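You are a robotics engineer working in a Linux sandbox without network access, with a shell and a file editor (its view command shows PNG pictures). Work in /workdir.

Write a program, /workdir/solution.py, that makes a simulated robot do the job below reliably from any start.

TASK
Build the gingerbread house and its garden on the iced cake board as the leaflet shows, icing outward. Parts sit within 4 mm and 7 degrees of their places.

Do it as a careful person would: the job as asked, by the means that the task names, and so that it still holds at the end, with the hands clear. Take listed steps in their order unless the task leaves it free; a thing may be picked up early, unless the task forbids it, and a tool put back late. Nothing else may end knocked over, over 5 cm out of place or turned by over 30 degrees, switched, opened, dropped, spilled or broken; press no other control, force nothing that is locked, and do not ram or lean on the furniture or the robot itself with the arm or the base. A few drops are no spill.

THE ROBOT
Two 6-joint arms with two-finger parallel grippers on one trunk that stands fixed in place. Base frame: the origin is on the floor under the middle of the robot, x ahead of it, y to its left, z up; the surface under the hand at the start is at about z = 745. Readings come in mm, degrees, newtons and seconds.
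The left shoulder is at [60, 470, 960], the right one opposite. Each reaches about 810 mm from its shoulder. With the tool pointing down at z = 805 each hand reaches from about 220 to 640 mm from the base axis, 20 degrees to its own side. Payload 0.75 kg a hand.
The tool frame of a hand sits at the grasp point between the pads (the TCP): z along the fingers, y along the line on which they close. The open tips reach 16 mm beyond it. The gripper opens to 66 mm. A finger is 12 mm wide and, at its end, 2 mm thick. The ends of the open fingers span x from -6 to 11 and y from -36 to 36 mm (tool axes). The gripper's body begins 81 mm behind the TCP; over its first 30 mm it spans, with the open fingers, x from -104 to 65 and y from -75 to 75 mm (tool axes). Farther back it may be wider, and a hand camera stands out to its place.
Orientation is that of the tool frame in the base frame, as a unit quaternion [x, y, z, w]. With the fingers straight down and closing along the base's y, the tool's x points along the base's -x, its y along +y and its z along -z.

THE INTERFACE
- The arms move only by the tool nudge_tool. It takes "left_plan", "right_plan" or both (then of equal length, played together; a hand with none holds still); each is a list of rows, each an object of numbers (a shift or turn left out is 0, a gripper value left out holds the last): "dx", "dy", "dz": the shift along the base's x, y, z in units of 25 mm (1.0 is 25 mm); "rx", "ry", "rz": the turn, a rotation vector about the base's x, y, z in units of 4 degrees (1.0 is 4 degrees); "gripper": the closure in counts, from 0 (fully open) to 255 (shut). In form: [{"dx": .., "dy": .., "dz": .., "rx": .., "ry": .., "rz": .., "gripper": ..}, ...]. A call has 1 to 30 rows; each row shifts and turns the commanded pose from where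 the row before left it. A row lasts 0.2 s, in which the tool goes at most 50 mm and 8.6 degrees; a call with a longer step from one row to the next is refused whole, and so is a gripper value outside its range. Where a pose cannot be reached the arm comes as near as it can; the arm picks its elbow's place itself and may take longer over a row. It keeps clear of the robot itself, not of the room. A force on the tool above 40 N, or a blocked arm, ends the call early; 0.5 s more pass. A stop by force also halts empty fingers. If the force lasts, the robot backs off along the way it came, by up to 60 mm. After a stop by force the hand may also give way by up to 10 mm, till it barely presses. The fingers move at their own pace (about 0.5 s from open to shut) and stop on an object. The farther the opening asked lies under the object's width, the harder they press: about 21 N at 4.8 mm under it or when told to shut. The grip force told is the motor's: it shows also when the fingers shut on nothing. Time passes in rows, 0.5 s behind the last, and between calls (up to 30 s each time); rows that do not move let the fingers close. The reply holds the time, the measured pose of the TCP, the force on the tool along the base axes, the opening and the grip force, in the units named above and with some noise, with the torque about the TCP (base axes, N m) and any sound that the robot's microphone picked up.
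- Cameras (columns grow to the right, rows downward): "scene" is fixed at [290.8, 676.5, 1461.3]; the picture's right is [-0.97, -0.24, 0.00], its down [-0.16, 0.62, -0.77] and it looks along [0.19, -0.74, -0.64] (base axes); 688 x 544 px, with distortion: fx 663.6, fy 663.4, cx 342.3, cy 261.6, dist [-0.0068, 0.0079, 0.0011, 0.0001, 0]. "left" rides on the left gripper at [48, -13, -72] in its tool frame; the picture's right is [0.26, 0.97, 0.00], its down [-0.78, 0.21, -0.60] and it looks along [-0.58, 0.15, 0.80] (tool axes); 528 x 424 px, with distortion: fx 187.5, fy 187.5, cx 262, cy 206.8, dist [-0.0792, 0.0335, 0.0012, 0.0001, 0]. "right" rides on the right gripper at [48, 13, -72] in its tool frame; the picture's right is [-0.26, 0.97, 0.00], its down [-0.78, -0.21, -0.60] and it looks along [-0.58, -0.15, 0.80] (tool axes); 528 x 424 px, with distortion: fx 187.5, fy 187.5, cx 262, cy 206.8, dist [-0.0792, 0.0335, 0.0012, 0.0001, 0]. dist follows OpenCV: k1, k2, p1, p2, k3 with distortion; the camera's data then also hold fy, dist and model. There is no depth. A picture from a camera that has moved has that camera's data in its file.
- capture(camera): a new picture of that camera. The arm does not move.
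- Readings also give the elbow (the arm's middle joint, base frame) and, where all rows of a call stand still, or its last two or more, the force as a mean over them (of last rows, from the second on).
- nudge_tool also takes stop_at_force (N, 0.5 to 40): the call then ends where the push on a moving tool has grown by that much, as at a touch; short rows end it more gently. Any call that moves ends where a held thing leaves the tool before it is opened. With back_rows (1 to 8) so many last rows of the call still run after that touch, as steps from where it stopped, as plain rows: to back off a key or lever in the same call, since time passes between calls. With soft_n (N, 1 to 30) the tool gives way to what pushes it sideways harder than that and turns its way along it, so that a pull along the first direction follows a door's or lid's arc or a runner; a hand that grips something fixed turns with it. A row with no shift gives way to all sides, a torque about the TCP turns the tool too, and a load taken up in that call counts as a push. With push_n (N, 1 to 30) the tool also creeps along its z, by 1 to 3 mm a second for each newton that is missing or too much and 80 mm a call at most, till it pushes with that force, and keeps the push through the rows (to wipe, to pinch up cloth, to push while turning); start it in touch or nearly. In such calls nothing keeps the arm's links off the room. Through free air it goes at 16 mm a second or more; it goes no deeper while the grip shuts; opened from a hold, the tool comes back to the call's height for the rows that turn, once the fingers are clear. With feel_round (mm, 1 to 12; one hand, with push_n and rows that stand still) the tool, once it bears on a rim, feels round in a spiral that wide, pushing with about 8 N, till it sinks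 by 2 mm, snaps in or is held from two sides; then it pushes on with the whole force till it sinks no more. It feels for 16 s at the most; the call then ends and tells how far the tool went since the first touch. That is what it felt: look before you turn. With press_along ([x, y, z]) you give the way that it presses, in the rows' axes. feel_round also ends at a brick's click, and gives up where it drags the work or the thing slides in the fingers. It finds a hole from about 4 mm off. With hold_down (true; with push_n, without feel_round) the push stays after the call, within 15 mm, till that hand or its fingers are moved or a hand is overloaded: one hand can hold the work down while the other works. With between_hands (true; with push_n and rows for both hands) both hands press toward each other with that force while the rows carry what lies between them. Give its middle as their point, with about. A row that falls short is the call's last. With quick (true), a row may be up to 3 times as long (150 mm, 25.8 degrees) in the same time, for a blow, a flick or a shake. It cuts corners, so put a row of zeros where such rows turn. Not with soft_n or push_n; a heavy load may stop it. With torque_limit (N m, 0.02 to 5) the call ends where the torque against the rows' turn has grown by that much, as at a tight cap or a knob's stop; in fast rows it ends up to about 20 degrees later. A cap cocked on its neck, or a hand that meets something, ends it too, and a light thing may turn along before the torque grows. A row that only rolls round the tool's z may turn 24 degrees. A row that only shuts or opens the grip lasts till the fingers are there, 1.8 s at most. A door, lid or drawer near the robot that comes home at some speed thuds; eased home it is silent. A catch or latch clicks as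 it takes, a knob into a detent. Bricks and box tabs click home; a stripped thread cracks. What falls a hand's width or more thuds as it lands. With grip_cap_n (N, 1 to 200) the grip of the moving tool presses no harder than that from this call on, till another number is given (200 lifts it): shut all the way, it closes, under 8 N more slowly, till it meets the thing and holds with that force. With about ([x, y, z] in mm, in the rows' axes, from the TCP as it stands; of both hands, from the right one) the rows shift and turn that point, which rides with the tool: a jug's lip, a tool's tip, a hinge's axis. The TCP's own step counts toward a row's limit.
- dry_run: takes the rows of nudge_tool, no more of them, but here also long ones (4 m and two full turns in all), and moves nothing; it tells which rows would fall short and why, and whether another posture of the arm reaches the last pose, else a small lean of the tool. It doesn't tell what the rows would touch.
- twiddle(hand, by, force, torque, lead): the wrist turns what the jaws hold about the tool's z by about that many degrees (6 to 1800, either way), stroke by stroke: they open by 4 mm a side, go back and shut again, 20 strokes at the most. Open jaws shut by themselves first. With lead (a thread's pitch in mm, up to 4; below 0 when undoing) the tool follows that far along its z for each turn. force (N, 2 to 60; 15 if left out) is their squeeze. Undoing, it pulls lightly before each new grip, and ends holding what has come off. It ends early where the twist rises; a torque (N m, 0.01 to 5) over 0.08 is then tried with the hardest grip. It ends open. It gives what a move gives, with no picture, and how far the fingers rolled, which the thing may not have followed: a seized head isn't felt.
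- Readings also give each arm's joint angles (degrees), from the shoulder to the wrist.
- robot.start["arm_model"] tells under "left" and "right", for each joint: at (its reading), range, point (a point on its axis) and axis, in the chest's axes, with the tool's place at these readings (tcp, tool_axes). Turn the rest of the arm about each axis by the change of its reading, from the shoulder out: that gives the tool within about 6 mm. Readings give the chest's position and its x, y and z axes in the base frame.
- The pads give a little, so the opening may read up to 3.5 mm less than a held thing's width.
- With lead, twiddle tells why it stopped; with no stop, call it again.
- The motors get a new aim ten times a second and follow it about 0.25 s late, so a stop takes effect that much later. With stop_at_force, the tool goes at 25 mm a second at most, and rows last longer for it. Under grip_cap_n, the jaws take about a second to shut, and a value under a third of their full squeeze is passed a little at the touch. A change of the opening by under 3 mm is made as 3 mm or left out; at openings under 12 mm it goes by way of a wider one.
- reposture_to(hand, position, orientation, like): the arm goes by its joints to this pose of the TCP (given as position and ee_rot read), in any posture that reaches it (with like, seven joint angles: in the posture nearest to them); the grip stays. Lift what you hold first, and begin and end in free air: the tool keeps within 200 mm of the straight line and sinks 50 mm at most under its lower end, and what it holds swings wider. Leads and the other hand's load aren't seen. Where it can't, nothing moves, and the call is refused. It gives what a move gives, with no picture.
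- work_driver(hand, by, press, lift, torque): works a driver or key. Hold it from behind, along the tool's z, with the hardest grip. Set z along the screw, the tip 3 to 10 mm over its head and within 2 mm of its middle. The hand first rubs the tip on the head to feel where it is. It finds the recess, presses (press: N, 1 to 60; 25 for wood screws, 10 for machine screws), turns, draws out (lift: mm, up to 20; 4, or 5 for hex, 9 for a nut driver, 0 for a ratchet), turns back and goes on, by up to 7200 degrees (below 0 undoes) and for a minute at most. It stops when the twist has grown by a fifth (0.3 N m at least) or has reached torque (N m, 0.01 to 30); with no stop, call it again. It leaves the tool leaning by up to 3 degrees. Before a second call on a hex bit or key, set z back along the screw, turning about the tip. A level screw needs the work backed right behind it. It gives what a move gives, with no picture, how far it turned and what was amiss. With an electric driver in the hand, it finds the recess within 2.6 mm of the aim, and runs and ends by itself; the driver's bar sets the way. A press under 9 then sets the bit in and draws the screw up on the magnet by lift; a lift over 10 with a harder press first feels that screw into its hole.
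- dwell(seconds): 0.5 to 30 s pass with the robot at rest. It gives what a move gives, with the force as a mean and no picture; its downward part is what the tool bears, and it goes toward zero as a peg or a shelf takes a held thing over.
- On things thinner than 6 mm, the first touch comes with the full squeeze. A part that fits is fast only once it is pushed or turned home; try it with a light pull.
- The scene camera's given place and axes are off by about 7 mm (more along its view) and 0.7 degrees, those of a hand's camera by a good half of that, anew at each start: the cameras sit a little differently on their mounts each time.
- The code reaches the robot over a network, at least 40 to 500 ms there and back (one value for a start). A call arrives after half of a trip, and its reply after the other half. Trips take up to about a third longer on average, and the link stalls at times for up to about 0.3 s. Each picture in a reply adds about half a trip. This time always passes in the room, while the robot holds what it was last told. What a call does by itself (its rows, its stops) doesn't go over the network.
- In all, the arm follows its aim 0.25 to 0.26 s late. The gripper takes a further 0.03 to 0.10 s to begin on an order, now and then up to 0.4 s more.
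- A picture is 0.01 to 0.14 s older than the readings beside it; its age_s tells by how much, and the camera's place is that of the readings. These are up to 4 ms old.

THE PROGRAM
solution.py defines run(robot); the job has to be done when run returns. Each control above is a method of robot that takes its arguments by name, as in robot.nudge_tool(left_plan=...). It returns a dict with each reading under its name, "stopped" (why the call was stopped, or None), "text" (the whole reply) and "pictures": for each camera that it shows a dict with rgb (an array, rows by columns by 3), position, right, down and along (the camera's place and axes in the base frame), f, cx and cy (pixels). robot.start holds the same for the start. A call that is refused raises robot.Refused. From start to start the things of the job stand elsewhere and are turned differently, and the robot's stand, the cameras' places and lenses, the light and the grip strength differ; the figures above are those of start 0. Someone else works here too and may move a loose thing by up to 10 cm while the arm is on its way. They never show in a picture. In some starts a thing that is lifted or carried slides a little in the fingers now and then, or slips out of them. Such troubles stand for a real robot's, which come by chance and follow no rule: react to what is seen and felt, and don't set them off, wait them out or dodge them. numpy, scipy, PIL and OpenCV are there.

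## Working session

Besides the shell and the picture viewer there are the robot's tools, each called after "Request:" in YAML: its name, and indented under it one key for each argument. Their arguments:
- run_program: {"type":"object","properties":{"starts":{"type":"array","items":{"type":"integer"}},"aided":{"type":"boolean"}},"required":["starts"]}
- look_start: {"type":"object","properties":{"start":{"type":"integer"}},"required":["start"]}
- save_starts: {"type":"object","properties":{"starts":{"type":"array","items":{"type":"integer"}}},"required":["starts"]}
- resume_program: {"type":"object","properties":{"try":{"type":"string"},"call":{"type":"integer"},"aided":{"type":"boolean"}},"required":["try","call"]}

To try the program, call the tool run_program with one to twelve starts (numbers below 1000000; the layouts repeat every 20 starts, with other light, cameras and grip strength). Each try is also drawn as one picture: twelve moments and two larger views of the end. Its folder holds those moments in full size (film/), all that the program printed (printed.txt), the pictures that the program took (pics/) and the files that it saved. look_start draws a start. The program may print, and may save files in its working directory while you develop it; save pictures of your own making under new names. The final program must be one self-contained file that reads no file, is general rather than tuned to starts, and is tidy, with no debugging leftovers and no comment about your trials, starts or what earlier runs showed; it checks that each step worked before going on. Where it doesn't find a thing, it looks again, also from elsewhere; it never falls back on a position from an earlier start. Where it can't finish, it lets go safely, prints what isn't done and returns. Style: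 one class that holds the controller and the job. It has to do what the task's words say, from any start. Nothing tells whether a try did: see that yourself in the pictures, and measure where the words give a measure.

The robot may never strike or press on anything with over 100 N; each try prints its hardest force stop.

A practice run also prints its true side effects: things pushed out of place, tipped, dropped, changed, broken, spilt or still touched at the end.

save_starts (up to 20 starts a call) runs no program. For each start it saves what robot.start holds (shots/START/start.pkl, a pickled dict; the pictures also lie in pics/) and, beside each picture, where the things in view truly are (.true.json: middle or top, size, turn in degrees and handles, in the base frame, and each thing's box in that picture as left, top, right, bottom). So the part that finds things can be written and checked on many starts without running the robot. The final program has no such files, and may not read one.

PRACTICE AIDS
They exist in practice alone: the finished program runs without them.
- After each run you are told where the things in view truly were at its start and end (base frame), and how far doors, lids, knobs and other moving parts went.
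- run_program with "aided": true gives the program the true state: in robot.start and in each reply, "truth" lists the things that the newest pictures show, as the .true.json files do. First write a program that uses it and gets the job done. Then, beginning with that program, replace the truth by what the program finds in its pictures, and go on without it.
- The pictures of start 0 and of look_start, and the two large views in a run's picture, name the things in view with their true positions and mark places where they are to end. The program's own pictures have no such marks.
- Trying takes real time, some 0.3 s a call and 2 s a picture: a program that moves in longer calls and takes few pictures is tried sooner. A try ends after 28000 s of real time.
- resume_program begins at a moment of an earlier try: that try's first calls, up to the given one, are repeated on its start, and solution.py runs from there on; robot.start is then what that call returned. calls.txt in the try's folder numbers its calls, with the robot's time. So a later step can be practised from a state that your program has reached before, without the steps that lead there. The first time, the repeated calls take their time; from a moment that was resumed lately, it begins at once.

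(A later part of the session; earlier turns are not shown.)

```bash
cd /workdir && cat src/bb_parts.py; cat st.py; cat t50.py; cat exp.py; cat lg.sh
```

```text
# ---------------------------------------------------------------- the kit
# A colour goes from shade to full light in rows of brightness, redness with its deviation and blueness with its deviation.

COLOURS = {name: np.array(rows, np.float32) for name, rows in {
    "icing": [(4.1, .42, .12, -.25, .09), (4.8, .3, .08, -.21, .06), (5.25, .22, .06, -.2, .05), (5.58, .02, .05, -.06, .06)],
    "white": [(3.7, .37, .11, -.33, .08), (4.8, .3, .07, -.25, .06), (5.25, .23, .06, -.23, .05), (5.58, .02, .05, -.06, .07)],
    "table": [(4.2, .1, .08, -.08, .06), (5.2, .08, .06, -.07, .05), (5.58, .01, .03, -.01, .03)],
    "rim": [(3.0, 1.1, .28, -.12, .13), (4.1, 1.1, .28, -.1, .13)],
    "pink": [(3.0, 1.0, .15, -.24, .08), (3.8, 1, .17, -.19, .08), (4.7, .93, .14, -.13, .07), (5.15, .55, .12, -.14, .05)],
    "green": [(3.2, -.05, .14, -.62, .18), (4.2, -.2, .14, -.7, .14), (4.8, -.15, .11, -.61, .12), (5.1, -.09, .11, -.5, .12)],
    "yellow": [(3.7, .53, .1, -1.3, .32), (4.3, .45, .09, -1.35, .36), (4.8, .37, .07, -1.12, .27), (5.3, .15, .06, -.68, .14)],
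    "lime": [(3.3, -.45, .14, -.95, .18), (4.25, -.52, .12, -1.05, .16), (4.6, -.5, .12, -.95, .16), (5.1, -.3, .12, -.6, .14)],
    "lemon": [(3.6, .52, .09, -1.6, .28), (4.25, .44, .08, -1.8, .3), (4.6, .38, .08, -1.62, .3), (4.9, .31, .08, -1.25, .24),
              (5.3, .12, .07, -.75, .14)],
    "hole": [(2.7, .5, .35, -.25, .2), (4.3, .5, .35, -.25, .2)],
    "finger": [(2.5, .3, .15, -.08, .06), (2.9, .42, .17, -.18, .08), (3.3, .36, .14, -.21, .08), (4.1, .25, .11, -.16, .08)],
    "ginger": [(2.65, .82, .13, -.13, .06), (2.9, 1.02, .15, -.32, .1), (3.3, .95, .12, -.68, .13), (3.8, .81, .1, -.78, .13),
               (4.3, .75, .09, -.75, .13), (4.75, .68, .09, -.65, .13)],
    "door": [(3.2, 1.5, .22, -.35, .15), (3.8, 1.55, .22, -.45, .15), (4.4, 1.3, .22, -.3, .15)],
    "wood": [(3.6, .57, .11, -.55, .15), (4.3, .45, .07, -.48, .08), (4.85, .4, .06, -.48, .07), (5.2, .31, .05, -.4, .06),
             (5.45, .1, .05, -.29, .05)],
    "red": [(2.9, 1.3, .2, 0, .07), (3.6, 1.55, .26, -.03, .1), (4.3, 1.55, .22, -.02, .1), (4.85, 1.0, .15, -.06, .08)],
}.items()}

# The board's frame is the middle of its top, with the rings toward -y. A cookie stands on its origin with x along its
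# foot and its icing toward -y. A sweet's axis is its z.
BOARD_TOP = 758.5
GRIP = 16  # newtons that a cookie bears well
UPRIGHT = pose(R=rot(X * 90 * DEG))


def board_shape():
    rods = []
    for s, t in itertools.product((-1, 1), (-1, 1)):
        rods.append(rod((s * 46 + t * 6.95, 3.3, 3), (s * 46 + t * 6.95, 60.7, 3), 3.6, "pink"))
        rods.append(rod((s * 46 - 4.9, 32 + t * 64.9, 2.8), (s * 46 + 4.9, 32 + t * 64.9, 2.8), 3.5, "pink"))
        rods.append(rod((s * 115 + t * 33.5, -25, 2.2), (s * 115 + t * 33.5, -15, 2.2), 3.4, "green"))
        rods += [rod((s * 115 + t * 14.2, y, 2.2), (s * 115 + t * 24.9, y, 2.2), 3.4, "green") for y in (-26.9, -13.1)]
    for x, colour in ((-70, "pink"), (0, "yellow"), (70, "green")):
        rods += [rod(a, b, 2.65, colour, False) for a, b in zip(*loop_edges([lifted(circle(x, -84, 15.4, 14), 2.6)]))]
    return shape([slab(rectangle(-155, 155, -108, 108), TABLE - BOARD_TOP, 0, "icing", side="rim")], rods,
                 lines=[mark(circle(x, -48, 2.4), 0, "hole") for x in (-40, 40)])


def cookie(half, colour, holes=(), patches=()):
    return shape([slab(mirrored(half), -3.5, 3.5, colour, holes, UPRIGHT)],
                 lines=[mark(patch, 4, patch_colour, UPRIGHT) for patch, patch_colour in patches])


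def slot(x, mouth, end, chamfer=2.0):
    lip = mouth + np.sign(end - mouth) * chamfer
    return [(x - 4.2 - chamfer, mouth), (x - 4.2, lip), (x - 4.2, end), (x + 4.2, end), (x + 4.2, lip), (x + 4.2 + chamfer, mouth)]


def gable(patch, colour):
    peg = [(56.7, 0), (56.7, 8.5), (53.6, 13), (47.2, 13), (44.1, 8.5), (44.1, 0)]
    peg = [((down + out) / 2 ** 0.5, 128 + (out - down) / 2 ** 0.5) for down, out in peg]
    return cookie(slot(46, 0, 30.5) + [(64, 0), (64, 64)] + peg + [(0, 128)], "ginger", patches=[(patch, colour)])


def holder(width, length, height, slots):
    top = [corner for y in reversed(slots) for corner in slot(y, height, 8, 0)[4:0:-1]]
    profile = [(length / 2, 0), (length / 2, height)] + top + [(-length / 2, height), (-length / 2, 0)]
    return shape([slab(profile, -width / 2, width / 2, "wood", T=pose(R=np.array([Y, Z, X]).T))])


def gumdrop(colour):
    return shape(hulls=[lathe([(11.4, 0), (11.6, 8), (9.7, 18), (7.2, 21.2), (3, 23)], colour)])


TIERS = [(30, 0), (30, 5.5), (17.3, 27.8), (23.4, 27.8), (12.1, 46.5), (16.3, 46.5)]
PANEL_SLOTS, TREE_SLOTS = (np.arange(6) - 2.5) * 52, (np.arange(4) - 1.5) * 50
BOARD = board_shape()
BEADS = shape(rods=BOARD.rods)
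WALL = cookie([(61, 0), (61, 58)] + slot(44.5, 58, 29)[::-1], "ginger",
              patches=[(rectangle(s * 8.8, s * 28.6, 18.7, 43), "yellow") for s in (-1, 1)])
DOOR_GABLE = gable(list(circle(0, 34.7, 14, 16)[:9]) + [(-14, 2), (14, 2)], "door")
WINDOW_GABLE = gable(circle(0, 43.7, 15, 16), "green")
ROOF = cookie([(64, 0), (64, 100)], "ginger", [rectangle(s * 39.6, s * 49.2, 42.1, 58.1) for s in (-1, 1)])
GREEN_TREE = cookie(TIERS + [(6.7, 70)] + slot(0, 70, 35, 1.6)[:2:-1], "green")
WHITE_TREE = cookie(slot(0, 0, 36)[3:] + TIERS + [(8.7, 63.6), (10, 63.6), (0, 86)], "white")
STICK = shape(hulls=[lathe([(6, -60), (6, 60)], "stripes")])
LOLLIPOP = shape(rods=[rod((0, 0, 0.9), (0, 0, -0.9), 11, "red"), rod((0, 0, -10), (0, 0, -49.5), 2.2, "white")])
PANEL_RACK, TREE_RACK = holder(110, 296, 26, PANEL_SLOTS), holder(70, 186, 17, TREE_SLOTS)
CANDY_BOARD = shape([slab(rectangle(-45, 45, -125, 125), 0, 14.3, "wood")])
LEAFLET = shape([slab(rectangle(-212, 212, 0, 300), -2, 2, "white", T=pose(R=rot(X * 60 * DEG)))])


def on_board(x, y, yaw=0, z=0):
    return flat(x, y, yaw * DEG, z)


def roof_place(side):
    return on_board(0, 32, side * 90, 128) @ pose(R=rot(X * -45 * DEG)) @ pose((0, -3.5, -101))


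def kind(form, colour, width, centre, keys, way=Z, clear=0.0, engage=0.0, play=1.4, push=0.0, drop=0.0, grip=GRIP):
    """A kind of part; its keys are the points that have to fit. It comes to its place against way: it is free above clear, is
    guided below engage if it is no more than play aside, may be pushed with push (N) and is let go at drop above its seat.
    It is gripped across width with a force of grip."""
    return Record(form=form, colour=colour, width=width, centre=np.array(centre, float), keys=np.array(keys, float), way=way,
                  clear=clear, engage=engage, play=np.array(play), push=push, drop=drop, grip=grip)


def pair(x, z):
    return [(-x, 0, z), (x, 0, z)]


KINDS = {
    "wall": kind(WALL, "ginger", 7, (0, 0, 28), pair(61, 0), clear=7, engage=7, push=5),
    "door gable": kind(DOOR_GABLE, "ginger", 7, (0, 0, 52), pair(46, 0), clear=58, engage=30, play=1.8, push=5),
    "window gable": kind(WINDOW_GABLE, "ginger", 7, (0, 0, 52), pair(46, 0), clear=58, engage=30, play=1.8, push=5),
    "roof": kind(ROOF, "ginger", 7, (0, 0, 50), pair(44, 50), -Y, clear=13, engage=13, play=(1.2, 1, 3.5), push=2.5),
    "stick": kind(STICK, "stripes", 12, (0, 0, 0), [Z * 60, Z * -60], Y, clear=4, engage=4, play=3, drop=3),
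    "green tree": kind(GREEN_TREE, "green", 7, (0, 0, 24), pair(30, 0), clear=6, engage=6, push=5),
    "white tree": kind(WHITE_TREE, "white", 7, (0, 0, 30), pair(8, 0), clear=70, engage=35, play=1.8, push=2.5),
    "lollipop": kind(LOLLIPOP, "red", 22, (0, 0, 0), [Z * -51], clear=11, engage=11, grip=20),
    **{f"{name} gumdrop": kind(gumdrop(colour), colour, 22, (0, 0, 12.5), [Z * 0], clear=6, engage=6, play=2, grip=5)
       for name, colour in (("red", "red"), ("yellow", "lemon"), ("green", "lime"))},
}

# The leaflet's steps: the kind of part and its places on the board.
STEPS = [
    ("wall", [on_board(s * 46, 32, s * 90) for s in (-1, 1)]),
    ("door gable", [on_board(0, 32 - 44.5)]),
    ("window gable", [on_board(0, 32 + 44.5, 180)]),
    ("roof", [roof_place(s) for s in (-1, 1)]),
    ("stick", [on_board(0, 32, 0, 134) @ UPRIGHT]),
    ("green tree", [on_board(s * 115, -20) for s in (-1, 1)]),
    ("white tree", [on_board(s * 115, -20, 90) for s in (-1, 1)]),
    ("lollipop", [on_board(s * 40, -48, 0, 41) for s in (-1, 1)]),
    ("red gumdrop", [on_board(-70, -84)]),
    ("yellow gumdrop", [on_board(0, -84)]),
    ("green gumdrop", [on_board(70, -84)]),
]

# What the holders bring: the kind of part and its pose on the holder.
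HOLDERS = {
    "panel rack": (PANEL_RACK, [(name, pose((0, y, 8))) for name, y in
                                zip(("wall", "wall", "door gable", "window gable", "roof", "roof"), PANEL_SLOTS)]),
    "tree rack": (TREE_RACK, [(name, pose((0, y, 8))) for name, y in
                              zip(("green tree", "green tree", "white tree", "white tree"), TREE_SLOTS)]),
    "candy board": (CANDY_BOARD, [("stick", pose((-25, 51.5, 23)) @ UPRIGHT)]),
}


"from st import *: source + hooks, for looking into dumped states"
import sys,os
from build import source
os.makedirs('/tmp/pl',exist_ok=True); os.chdir('/tmp/pl')
open('/workdir/_all.py','w').write(source(['/workdir/hooks.py']))
exec(compile(source(['/workdir/hooks.py']),'/workdir/_all.py','exec'))
LOG=sys.stdout
def nm(s): return getattr(s.body,'name',None) or s.colour
from st import *
def info(path):
    b=load_state(path); b.robot=Record(n=0,truth=None)
    return b
b=info('/workdir/runs/019_start57/sb4.pkl')
arm=b.arms['left']; part=arm.held
goal=angles_for(arm,b.over_seat(part,part.kind.clear+22))
print('q',arm.q/DEG,'goal',goal/DEG, 'leeway',leeway(arm.q)/DEG,leeway(goal)/DEG)
th=b.obstacles(arm)
for q in (arm.q,goal):
    print(forward('left',q)[:3,3],slack(carried_solids(arm,q),th,45))
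    for i,s in enumerate(carried_solids(arm,q)):
        for t in th.solids:
            d=slack([s],crowd([t],-np.inf),30)
            if d<10: print(' ',i,nm(s),nm(t),d)
print(part.seat, part.kind.way, part.kind.clear, world(b.board)@part.seat, b.over_seat(part,0),b.over_seat(part,part.kind.clear+22), part.T)
for x in b.bodies:
    if x.known and x.parent is b.board: print(x.name, x.T[:3,3], None if x.place is None else x.place[:3,3], world(x)[:3,3])
print(world(b.board), arm.errors/DEG, arm.tool.T)
print(forward('left',true_angles(arm,goal))@arm.tool.T)
NUMBER={(290.8, 676.5): 0, (99.0, -826.3): 1, (105.4, -814.7): 2, (-313.9, 700.6): 3, (-216.3, -979.4): 4, (-200.3, -999.4): 5, (221.9, 630.9): 6, (-0.9, -1171.7): 7, (298.6, -934.0): 8, (7.2, -954.1): 9, (-119.5, -798.9): 10, (-5.6, 653.9): 11, (124.8, -803.5): 12, (140.4, -1230.8): 13, (137.9, -799.8): 14, (-500.3, -882.9): 15, (207.5, -767.3): 16, (-196.5, 832.2): 17, (-28.2, -1132.3): 18, (-402.4, -1046.8): 19}
GARDEN=()
def run(robot):
    pickle.dump(robot.start,open('start.pkl','wb'))
    p=robot.start['pictures']['scene']['position']; n=NUMBER.get((round(float(p[0]),1),round(float(p[1]),1)))
    b=Builder(Spy(robot))
    import builtins
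    said=[]
    globals()['print']=lambda *a,**k: builtins.print(*a,**k) if 'file' in k else (said.append(a[0]),log('PRINT',*a))
    if GARDEN:
        CAP[0]=850; skip=[s for s,_ in (STEPS[:5] if n in GARDEN else STEPS[5:])]; _fp=Builder.free_places
        Builder.free_places=lambda self,name: [] if name in skip else _fp(self,name)
    else: CAP[0]=2600
    try:
        if 'PRESET' in globals(): PRESET(b)
        b.build()
    except Enough: said.append('CAP')
    except Exception: log(traceback.format_exc()); said.append('CRASH')
    pickle.dump(AIMS,open('aims.pkl','wb'))
    builtins.print(said[-1][:30],'| placed',sum(x.place is not None for x in b.bodies),'setbacks',len(said)-1,'calls',b.robot.n,'cpu %.0f'%time.process_time())
#!/bin/bash
# lg.sh run t0 t1 [v]: compact log between sim times; v = with views
awk -v a=$2 -v b=$3 '$1+0>=a && $1+0<=b' /workdir/runs/$1/log.txt | grep -v "retire\|TEXT stops" | { if [ -z "$4" ]; then grep -v " V[0-9]\|travel"; else cat; fi; } | cut -c1-170 | sed 's/^ *[0-9.]* *//; s/inch \(.\) \[[^]]*\]/i\1/; s/inch h /h/; s/ F \[[^]]*\]//; s/  */ /g; s/\[ /[/g; s/ gap [0-9.]*$//; s/SIGHT/S/; s/^\(#[0-9]* watch [a-z]*\).*/\1/; s/^glide /g/' | awk '/^(i[lr]|g[lr] |h-?[0-9]|V[0-9])/{sub(/miss /,""); printf "%s; ", $0; n=1; next} {if(n)print ""; n=0; print}'
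```

```bash
cd /workdir && grep -n "PRINT\|CARRY\|carry\| put \|PUT" runs/020_start71/log.txt | tail -32 | cut -c1-150; grep -n "def lying_poses" -A14 src/e_find.py; cat hooks.py | head -120
```

```text
89: 225.9 #107 put wall left
135: 317.2 #164 put wall left
181: 419.8 #224 put door gable left
293: 682.1 #374 put window gable left
378: 865.5 #483 put roof right
424: 960.4 #539 put roof left
470:1057.6 #592 put stick right
531:1206.7 #671 put green tree left
571:1289.4 #724 put green tree right
638:1429.3 #812 put white tree left
698:1524.2 #878 put white tree right
760:1636.6 #947 put lollipop left
825:1751.0 #1019 put lollipop right
908:1931.3 #1120 put red gumdrop left
1008:2068.4 PRINT Setback: the red gumdrop has slid in the fingers.
1013:2079.5 PRINT Setback: no grasp brings the red gumdrop to its place.
1017:2079.5 PRINT Setback: no grasp brings the red gumdrop to its place.
1021:2079.5 PRINT Setback: no grasp brings the red gumdrop to its place.
1025:2079.5 PRINT Setback: no grasp brings the red gumdrop to its place.
1029:2079.5 PRINT Setback: no grasp brings the red gumdrop to its place.
1033:2079.5 PRINT Setback: no grasp brings the red gumdrop to its place.
1037:2079.5 PRINT Setback: no grasp brings the red gumdrop to its place.
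1041:2079.5 PRINT Setback: no grasp brings the red gumdrop to its place.
1045:2079.5 PRINT Setback: no grasp brings the red gumdrop to its place.
1049:2079.5 PRINT Setback: no grasp brings the red gumdrop to its place.
1053:2079.5 PRINT Setback: no grasp brings the red gumdrop to its place.
1057:2079.5 PRINT Setback: no grasp brings the red gumdrop to its place.
1059:2079.5 PRINT Setback: no grasp brings the red gumdrop to its place.
1061:2079.5 PRINT Setback: no grasp brings the red gumdrop to its place.
1063:2079.5 PRINT Setback: no grasp brings the red gumdrop to its place.
1070:2124.6 PRINT Not in place: red gumdrop, yellow gumdrop, green gumdrop.
84:def lying_poses(form):
85-    """The poses in which a thing rests on a level top."""
86-    if form is LOLLIPOP:
87-        return [pose(Z * 11, rot(X * 79.9 * DEG))]
88-    if form is STICK:
89-        return [shifted(UPRIGHT, Z * 6)]
90-    if any(form is kind.form for kind in KINDS.values()) and form.slabs:
91-        return [pose()] + [pose(Z * 3.5, rot(X * side * 90 * DEG)) @ pose(-form.middle) for side in (-1, 1)]
92-    return [pose(-Z * form.box[0, 2].round())]
93-
94-
# ======== development hooks (never in the final file)
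import pickle, time, traceback
np.set_printoptions(precision=1,suppress=True,linewidth=190)
LOG=open('log.txt','w'); VIEWS=[]; CLOCK=[0.0]; DEPTH=[0,0]
def log(*a): print('%6.1f'%CLOCK[0]+' '*DEPTH[0],*a,file=LOG,flush=True)
CAP=[10**6]
class Enough(Exception): pass
class Spy:
    def __init__(s,r): s.r=r; s.start=r.start; s.Refused=r.Refused; s.n=0; s.truth=r.start.get('truth')
    def __getattr__(s,name):
        def call(**k):
            if s.n>=CAP[0]: raise Enough()
            o=getattr(s.r,name)(**k); s.n+=1; CLOCK[0]=o.get('time_s',CLOCK[0]); s.truth=o.get('truth')
            if o.get('stopped'): log('STOPPED',o['stopped'])
            for l in o['text'].split('\n'):
                if not l.startswith(('time_s','left','right','chest','taken','stops so far')): log('TEXT',l[:300])
            s.last=o if 'time_s' in o else getattr(s,'last',None)
            return o
        return call
def brief(x):
    if isinstance(x,Record): return getattr(x,'name',None) or getattr(x,'hand','?')
    if isinstance(x,list): return '['+','.join(brief(y) for y in x[:3])+']'
    if isinstance(x,np.ndarray): return str(x[:3,3]) if x.shape==(4,4) else ''
    return '%.3g'%x if isinstance(x,float) else str(x)[:12]
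def trace(name):
    f=getattr(Builder,name)
    def g(self,*a,**k):
        log(f'#{self.robot.n}',name,*[brief(x) for x in a]); DEPTH[0]+=1; t=time.process_time()
        try: return f(self,*a,**k)
        finally:
            DEPTH[0]-=1
            if time.process_time()-t>3 and name not in('put','pick','hand_over'): log('(%s took %.1fs cpu)'%(name,time.process_time()-t))
    setattr(Builder,name,g)
_glide=Builder.glide
def glide(self,arm,T,*a,**k):
    d=apart(world(arm.tool),T)[0]; n=self.robot.n; _glide(self,arm,T,*a,**k); W=world(arm.tool)
    log('glide %s %.1f n%d miss'%(arm.hand[0],d,self.robot.n-n),W[:3,3]-T[:3,3],'%.1fdeg'%(apart(W,T)[1]/DEG),'F',np.round(self.reply[arm.hand+'_contact_force']),'gap',arm.gap); DEPTH[1]=0
def glide_(self,*a,**k): DEPTH[1]=1; glide(self,*a,**k)
Builder.glide=glide_
_inch=Builder.inch
def inch(self,arm,T,*a,**k):
    _inch(self,arm,T,*a,**k); W=world(arm.tool)
    p=arm.held
    if not DEPTH[1]:
        if getattr(p,'goal',None) is not None: s=self.standing(p,p.goal); log('inch h %.1f%s'%(s.height,'P' if len(a)>2 and np.any(a[2]) else ''),'(%.1f %.1f)'%tuple(s.aside[p.kind.way==0]))
        else: log('inch',arm.hand[0],W[:3,3],'miss',W[:3,3]-T[:3,3],'F',np.round(self.reply[arm.hand+'_contact_force']),'gap',arm.gap)
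Builder.inch=inch
_gap=Builder.set_gap
def set_gap(self,arm,gap,*a): _gap(self,arm,gap,*a); log('gap',arm.hand[0],gap,'->',arm.gap,'grip',self.reply[arm.hand+'_grasp_force'])
Builder.set_gap=set_gap
NV=[0]
def keep_view(self,view):
    cam=next((h for h,a in self.arms.items() if a.camera is view.frame),'scene')
    d=dict(jpg=cv2.imencode('.png',view.rgb.astype('uint8'))[1],K=view.K,dist=view.dist,T=view.T,cam=cam,truth=self.robot.truth,call=self.robot.n,q={h:a.q for h,a in self.arms.items()},
        bodies=[(b.name,world(b)) for b in self.bodies if b.known],arms={h:(world(a.tool),a.gap,true_angles(a,a.q)) for h,a in self.arms.items()})
    with open('views.pkl','ab') as f: pickle.dump(d,f)
    NV[0]+=1; return 'V%d %s'%(NV[0]-1,cam[0])
def true_off(self,b):
    t=self.robot.truth or []; B=[x for x in t if x['name']=='iced cake board']; c=apply(world(b),b.form.middle)
    t=[x for x in t if b.name.split()[0][:4] in x['name'] and np.linalg.norm(x['centre']-c)<22]
    if not(t and B): return ''
    B=flat(*B[0]['centre'][:2],B[0]['yaw']*DEG,758.7)@b.goal; m=b.form.middle
    return 'ERR %s'%(apply(inv(world(self.board)@b.goal),c)-apply(inv(B),t[0]['centre']))
_examine=Builder.examine
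def examine(self,view,bodies,*a,**k):
    before=[inv(world(view.frame))@world(b) for b in bodies]; r=_examine(self,view,bodies,*a,**k); s=[]
    for b,T,v in zip(bodies,before,r):
        if b.sighting[1]>=10: s.append('%s %d/%d%s %.1f'%(b.name[:9],*b.sighting,'' if v else '!',np.linalg.norm(apply(inv(view.T)@world(b),b.form.middle)-apply(T,b.form.middle))))
    log(keep_view(self,view),'; '.join(s))
    return r
Builder.examine=examine
_put=Builder.put
def put(self,part,option,*a,**k):
    part.goal=option.place
    try: return _put(self,part,option,*a,**k)
    finally: part.goal=None
Builder.put=put
def show_plan(p):
    if p: log('PLAN',' '.join('held' if o is None else '%s@%s tilt %.0f depth %.0f'%(o.hand[0],apply(o.G,PINCH).round(),np.arccos(-(getattr(o,'T',np.eye(4))@o.G)[2,2])/DEG,o.depth) for o in p),'cost %.1f'%p[-1].cost,'' if p[-1].place is not None else 'stopover at %s'%p[-1].T[:3,3])
_carry=Builder.carry_out
def carry_out(self,part,p): show_plan(p); return _carry(self,part,p)
Builder.carry_out=carry_out
_init=Setback.__init__
def _sb(self,*a): _init(self,*a); log('SETBACK',*a)
Setback.__init__=_sb
for n in 'plan pick hand_over put set_down watch travel retire fetch slide working_pose rack_pose inspect overlook prepare'.split():
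    if hasattr(Builder,n): trace(n)
def _consts():
    C={}
    for k,v in list(globals().items()):
        if k.isupper() and isinstance(v,Record): C[k]=v
    for k,v in KINDS.items(): C['K'+k]=v; C.setdefault('F'+k,v.form)
    for k,P in STEPS:
        for i,p in enumerate(P): C['P%s%d'%(k,i)]=p
    for k,v in FINGERS.items(): C['FI%s'%k]=v
    return C
def dump_state(b,path):
    ids={}
    for k,v in _consts().items(): ids.setdefault(id(v),k)
    class P(pickle.Pickler):
        def persistent_id(s,o): return ids.get(id(o))
    d={k:v for k,v in vars(b).items() if k not in('robot','reply')}; d['studies']={}
    lens={h:a.lens for h,a in b.arms.items()}
    for a in b.arms.values(): a.lens=Record(**{k:v for k,v in vars(a.lens).items() if not(isinstance(v,np.ndarray) and v.size>5000) and k!='maps'},maps={},shape_={k:(v.shape,v.dtype) for k,v in vars(a.lens).items() if isinstance(v,np.ndarray) and v.size>5000})
    try:
        with open(path,'wb') as f: P(f).dump(d)
    finally:
        for h,a in b.arms.items(): a.lens=lens[h]
def load_state(path):
    C=_consts()
    class U(pickle.Unpickler):
        def persistent_load(s,k): return C[k]
    b=Builder.__new__(Builder); vars(b).update(U(open(path,'rb')).load()); b.robot=Record(n=0,truth=None)
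    for a in b.arms.values():
        for k,(s,t) in a.lens.shape_.items(): setattr(a.lens,k,np.zeros(s,t))
    return b
THE=[None]; NSB=[0]
_binit=Builder.__init__
def _bi(self,*a): _binit(self,*a); THE[0]=self
Builder.__init__=_bi
```

```bash
cd /workdir && sed -n 895,1012p runs/020_start71/log.txt | grep -v "retire\|travel" | cut -c1-140 | sed 's/^ *[0-9.]* *//' | grep -v "^V[0-9]" | tr '\n' ';' | cut -c1-4500
```

```text
#1103 plan red gumdrop [-70. -84.   0.];(plan took 3.7s cpu);PLAN l@[ 0.  0. 12.] tilt 0 depth 16 l@[ 0.  0. 12.] tilt 0 depth 16 cost 0.6 ;#1103 pick red gumdrop left;glide l 6.0 n2 miss [ 0.8 -0.1  0.8] 0.4deg F [ 23. -10.  -4.] gap 30.4;glide l 30.8 n4 miss [-0.1  0.5 -0.5] 0.4deg F [ 2. -1.  4.] gap 30.4;gap l 0 -> 22.1 grip 5.2;glide l 34.0 n4 miss [ 0.6 -0.3  1.3] 0.6deg F [ 5. -3. -7.] gap 22.1;FOLLOW 11/11 moved 1.3 0.8deg;#1120 put red gumdrop left;FOLLOW 8/10 moved 0.3 0.3deg;#1124 watch right [red gumdrop,board,wall] board  [?,?,?];FOLLOW 17/18 moved 0.3 0.6deg;SIGHT h 30.2 top 30.2 (-1.2 3.9) ang 0.3 doubt 0.5 ERR [-0.9  0.4  0.4];glide l 21.6 n3 miss [0.5 0.2 0.1] 0.4deg F [ 4. -2.  5.] gap 22.1;inch h 4.5 (0.3 0.2);inch h 2.9 (0.8 -0.5);inch h 0.6 (0.6 -0.0);inch h 0.6 (0.7 -0.0);FOLLOW 2/5 ->2 7/11 moved 2.5 0.5deg;SIGHT h 3.4 top 3.4 (0.6 -0.2) ang 0.7 doubt 1.2 ERR [-0.8  0.2  0.6];inch h 8.2 (0.9 -1.8);glide l 3.4 n1 miss [ 0.  -0.3  1.4] 0.3deg F [-2.  3. -2.] gap 22.3;inch h 4.9 (-0.2 1.3);inch h 3.0 (0.7 1.5);inch h 2.9 (0.6 1.2);FOLLOW 7/10 ->1 10/12 moved 2.0 1.0deg;SIGHT h 5.1 top 5.1 (-0.6 2.8) ang 1.0 doubt 0.6 ERR [-1.2  0.1  1.3];inch h 11.1 (-0.6 1.1);glide l 2.1 n1 miss [-0.5 -0.1 -0.1] 0.2deg F [-12.  14.   1.] gap 22.5;inch h 4.3 (-0.8 -0.8);inch h 3.2 (0.2 -0.1);FOLLOW 5/7 moved 0.5 0.4deg;SIGHT h 3.5 top 3.5 (-0.3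 0.8) ang 0.7 doubt 0.9 ERR [-0.9  0.1  0.7];inch h 7.8 (-0.9 -1.5);inch h 3.8 (-0.1 -0.7);inch h 3.1 (0.2 -0.5);FOLLOW 5/7 ->5 6/7 moved 0.5 0.5deg;SIGHT h 3.4 top 3.4 (-0.3 0.7) ang 1.3 doubt 0.9 ERR [-0.8 -0.1  0.6];inch h 7.3 (-0.8 -1.1);glide l 1.1 n1 miss [ 0.1 -0.2  0.3] 0.3deg F [-12.  13.   2.] gap 22.8;inch h 3.3 (-0.3 -1.8);inch h 2.6 (0.4 -1.0);FOLLOW 5/7 moved 0.9 0.7deg;SIGHT h 3.9 top 3.9 (-0.3 -0.1) ang 1.1 doubt 1.0 ERR [-1.7  0.2  0.1];inch h 8.2 (0.0 -2.2);glide l 0.7 n1 miss [-0.2 -1.3 -0.1] 0.2deg F [-4.  4. -2.] gap 23.0;glide l 1.3 n1 miss [ 0.2 -0.2  0.3] 0.2deg F [ 13. -15.  -6.] gap 23.0;inch h 4.1 (0.2 -2.9);inch h 2.9 (0.2 -2.4);#1177 watch right [red gumdrop,board,wall] board  [?,?,?];FOLLOW 14/15 moved 0.7 1.0deg;SIGHT h 4.4 top 4.4 (-0.4 -0.2) ang 1.4 doubt 0.8 ERR [-0.9 -0.   0.6];inch h 8.4 (-1.0 -2.6);glide l 4.2 n2 miss [-0.4  0.5 -0.7] 0.1deg F [-12.  14.   2.] gap 23.0;inch h 5.2 (1.7 1.1);inch h 4.5 (2.0 1.7);FOLLOW 14/15 moved 0.4 0.6deg;SIGHT h 4.6 top 4.6 (0.9 2.7) ang 0.8 doubt 0.8 ERR [ 0.3  0.1 -0.2];inch h 9.5 (0.6 1.5);glide l 2.0 n1 miss [ 0.4 -0.6  1.3] 0.5deg F [ 1. -3.  4.] gap 23.2;glide l 1.5 n1 miss [-1.   1.3 -2.8] 0.5deg F [ 0. -1.  3.] gap 23.2;glide l 3.3 n1 miss [ 0.5  0.4 -0. ] 0.2deg F [ 0.  1. -7.] gap 23.2;inch h 4.9 (1.8 -0.2);inch h 4.1 (1.4 0.1);FOLLOW 12/15 moved 0.1 0.8deg;SIGHT h 3.9 top 3.9 (0.7 1.3) ang 1.0 doubt 0.7 ERR [ 0.1 -0.5  0.1];inch h 7.8 (-0.5 -1.1);glide l 1.3 n1 miss [-0.2  0.1  0.2] 0.3deg F [-6.  5. -2.] gap 23.2;inch h 4.1 (1.5 -0.8);inch h 4.1 (1.4 -0.5);FOLLOW 16/17 moved 0.1 0.7deg;SIGHT h 4.1 top 4.1 (0.8 0.8) ang 1.2 doubt 0.6 ERR [0.2 0.  0.3];SETBACK0 the red gumdrop has slid in the fingers;PRINT Setback: the red gumdrop has slid in the fingers.;glide l 30.6 n5 miss [0.3 0.6 0.3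] 0.1deg F [ 12. -13.  -6.] gap 23.2;#1217 plan red gumdrop [-70. -84.   0.];(plan took 7.1s cpu);SETBACK1 no grasp brings the red gumdrop to its place;
```

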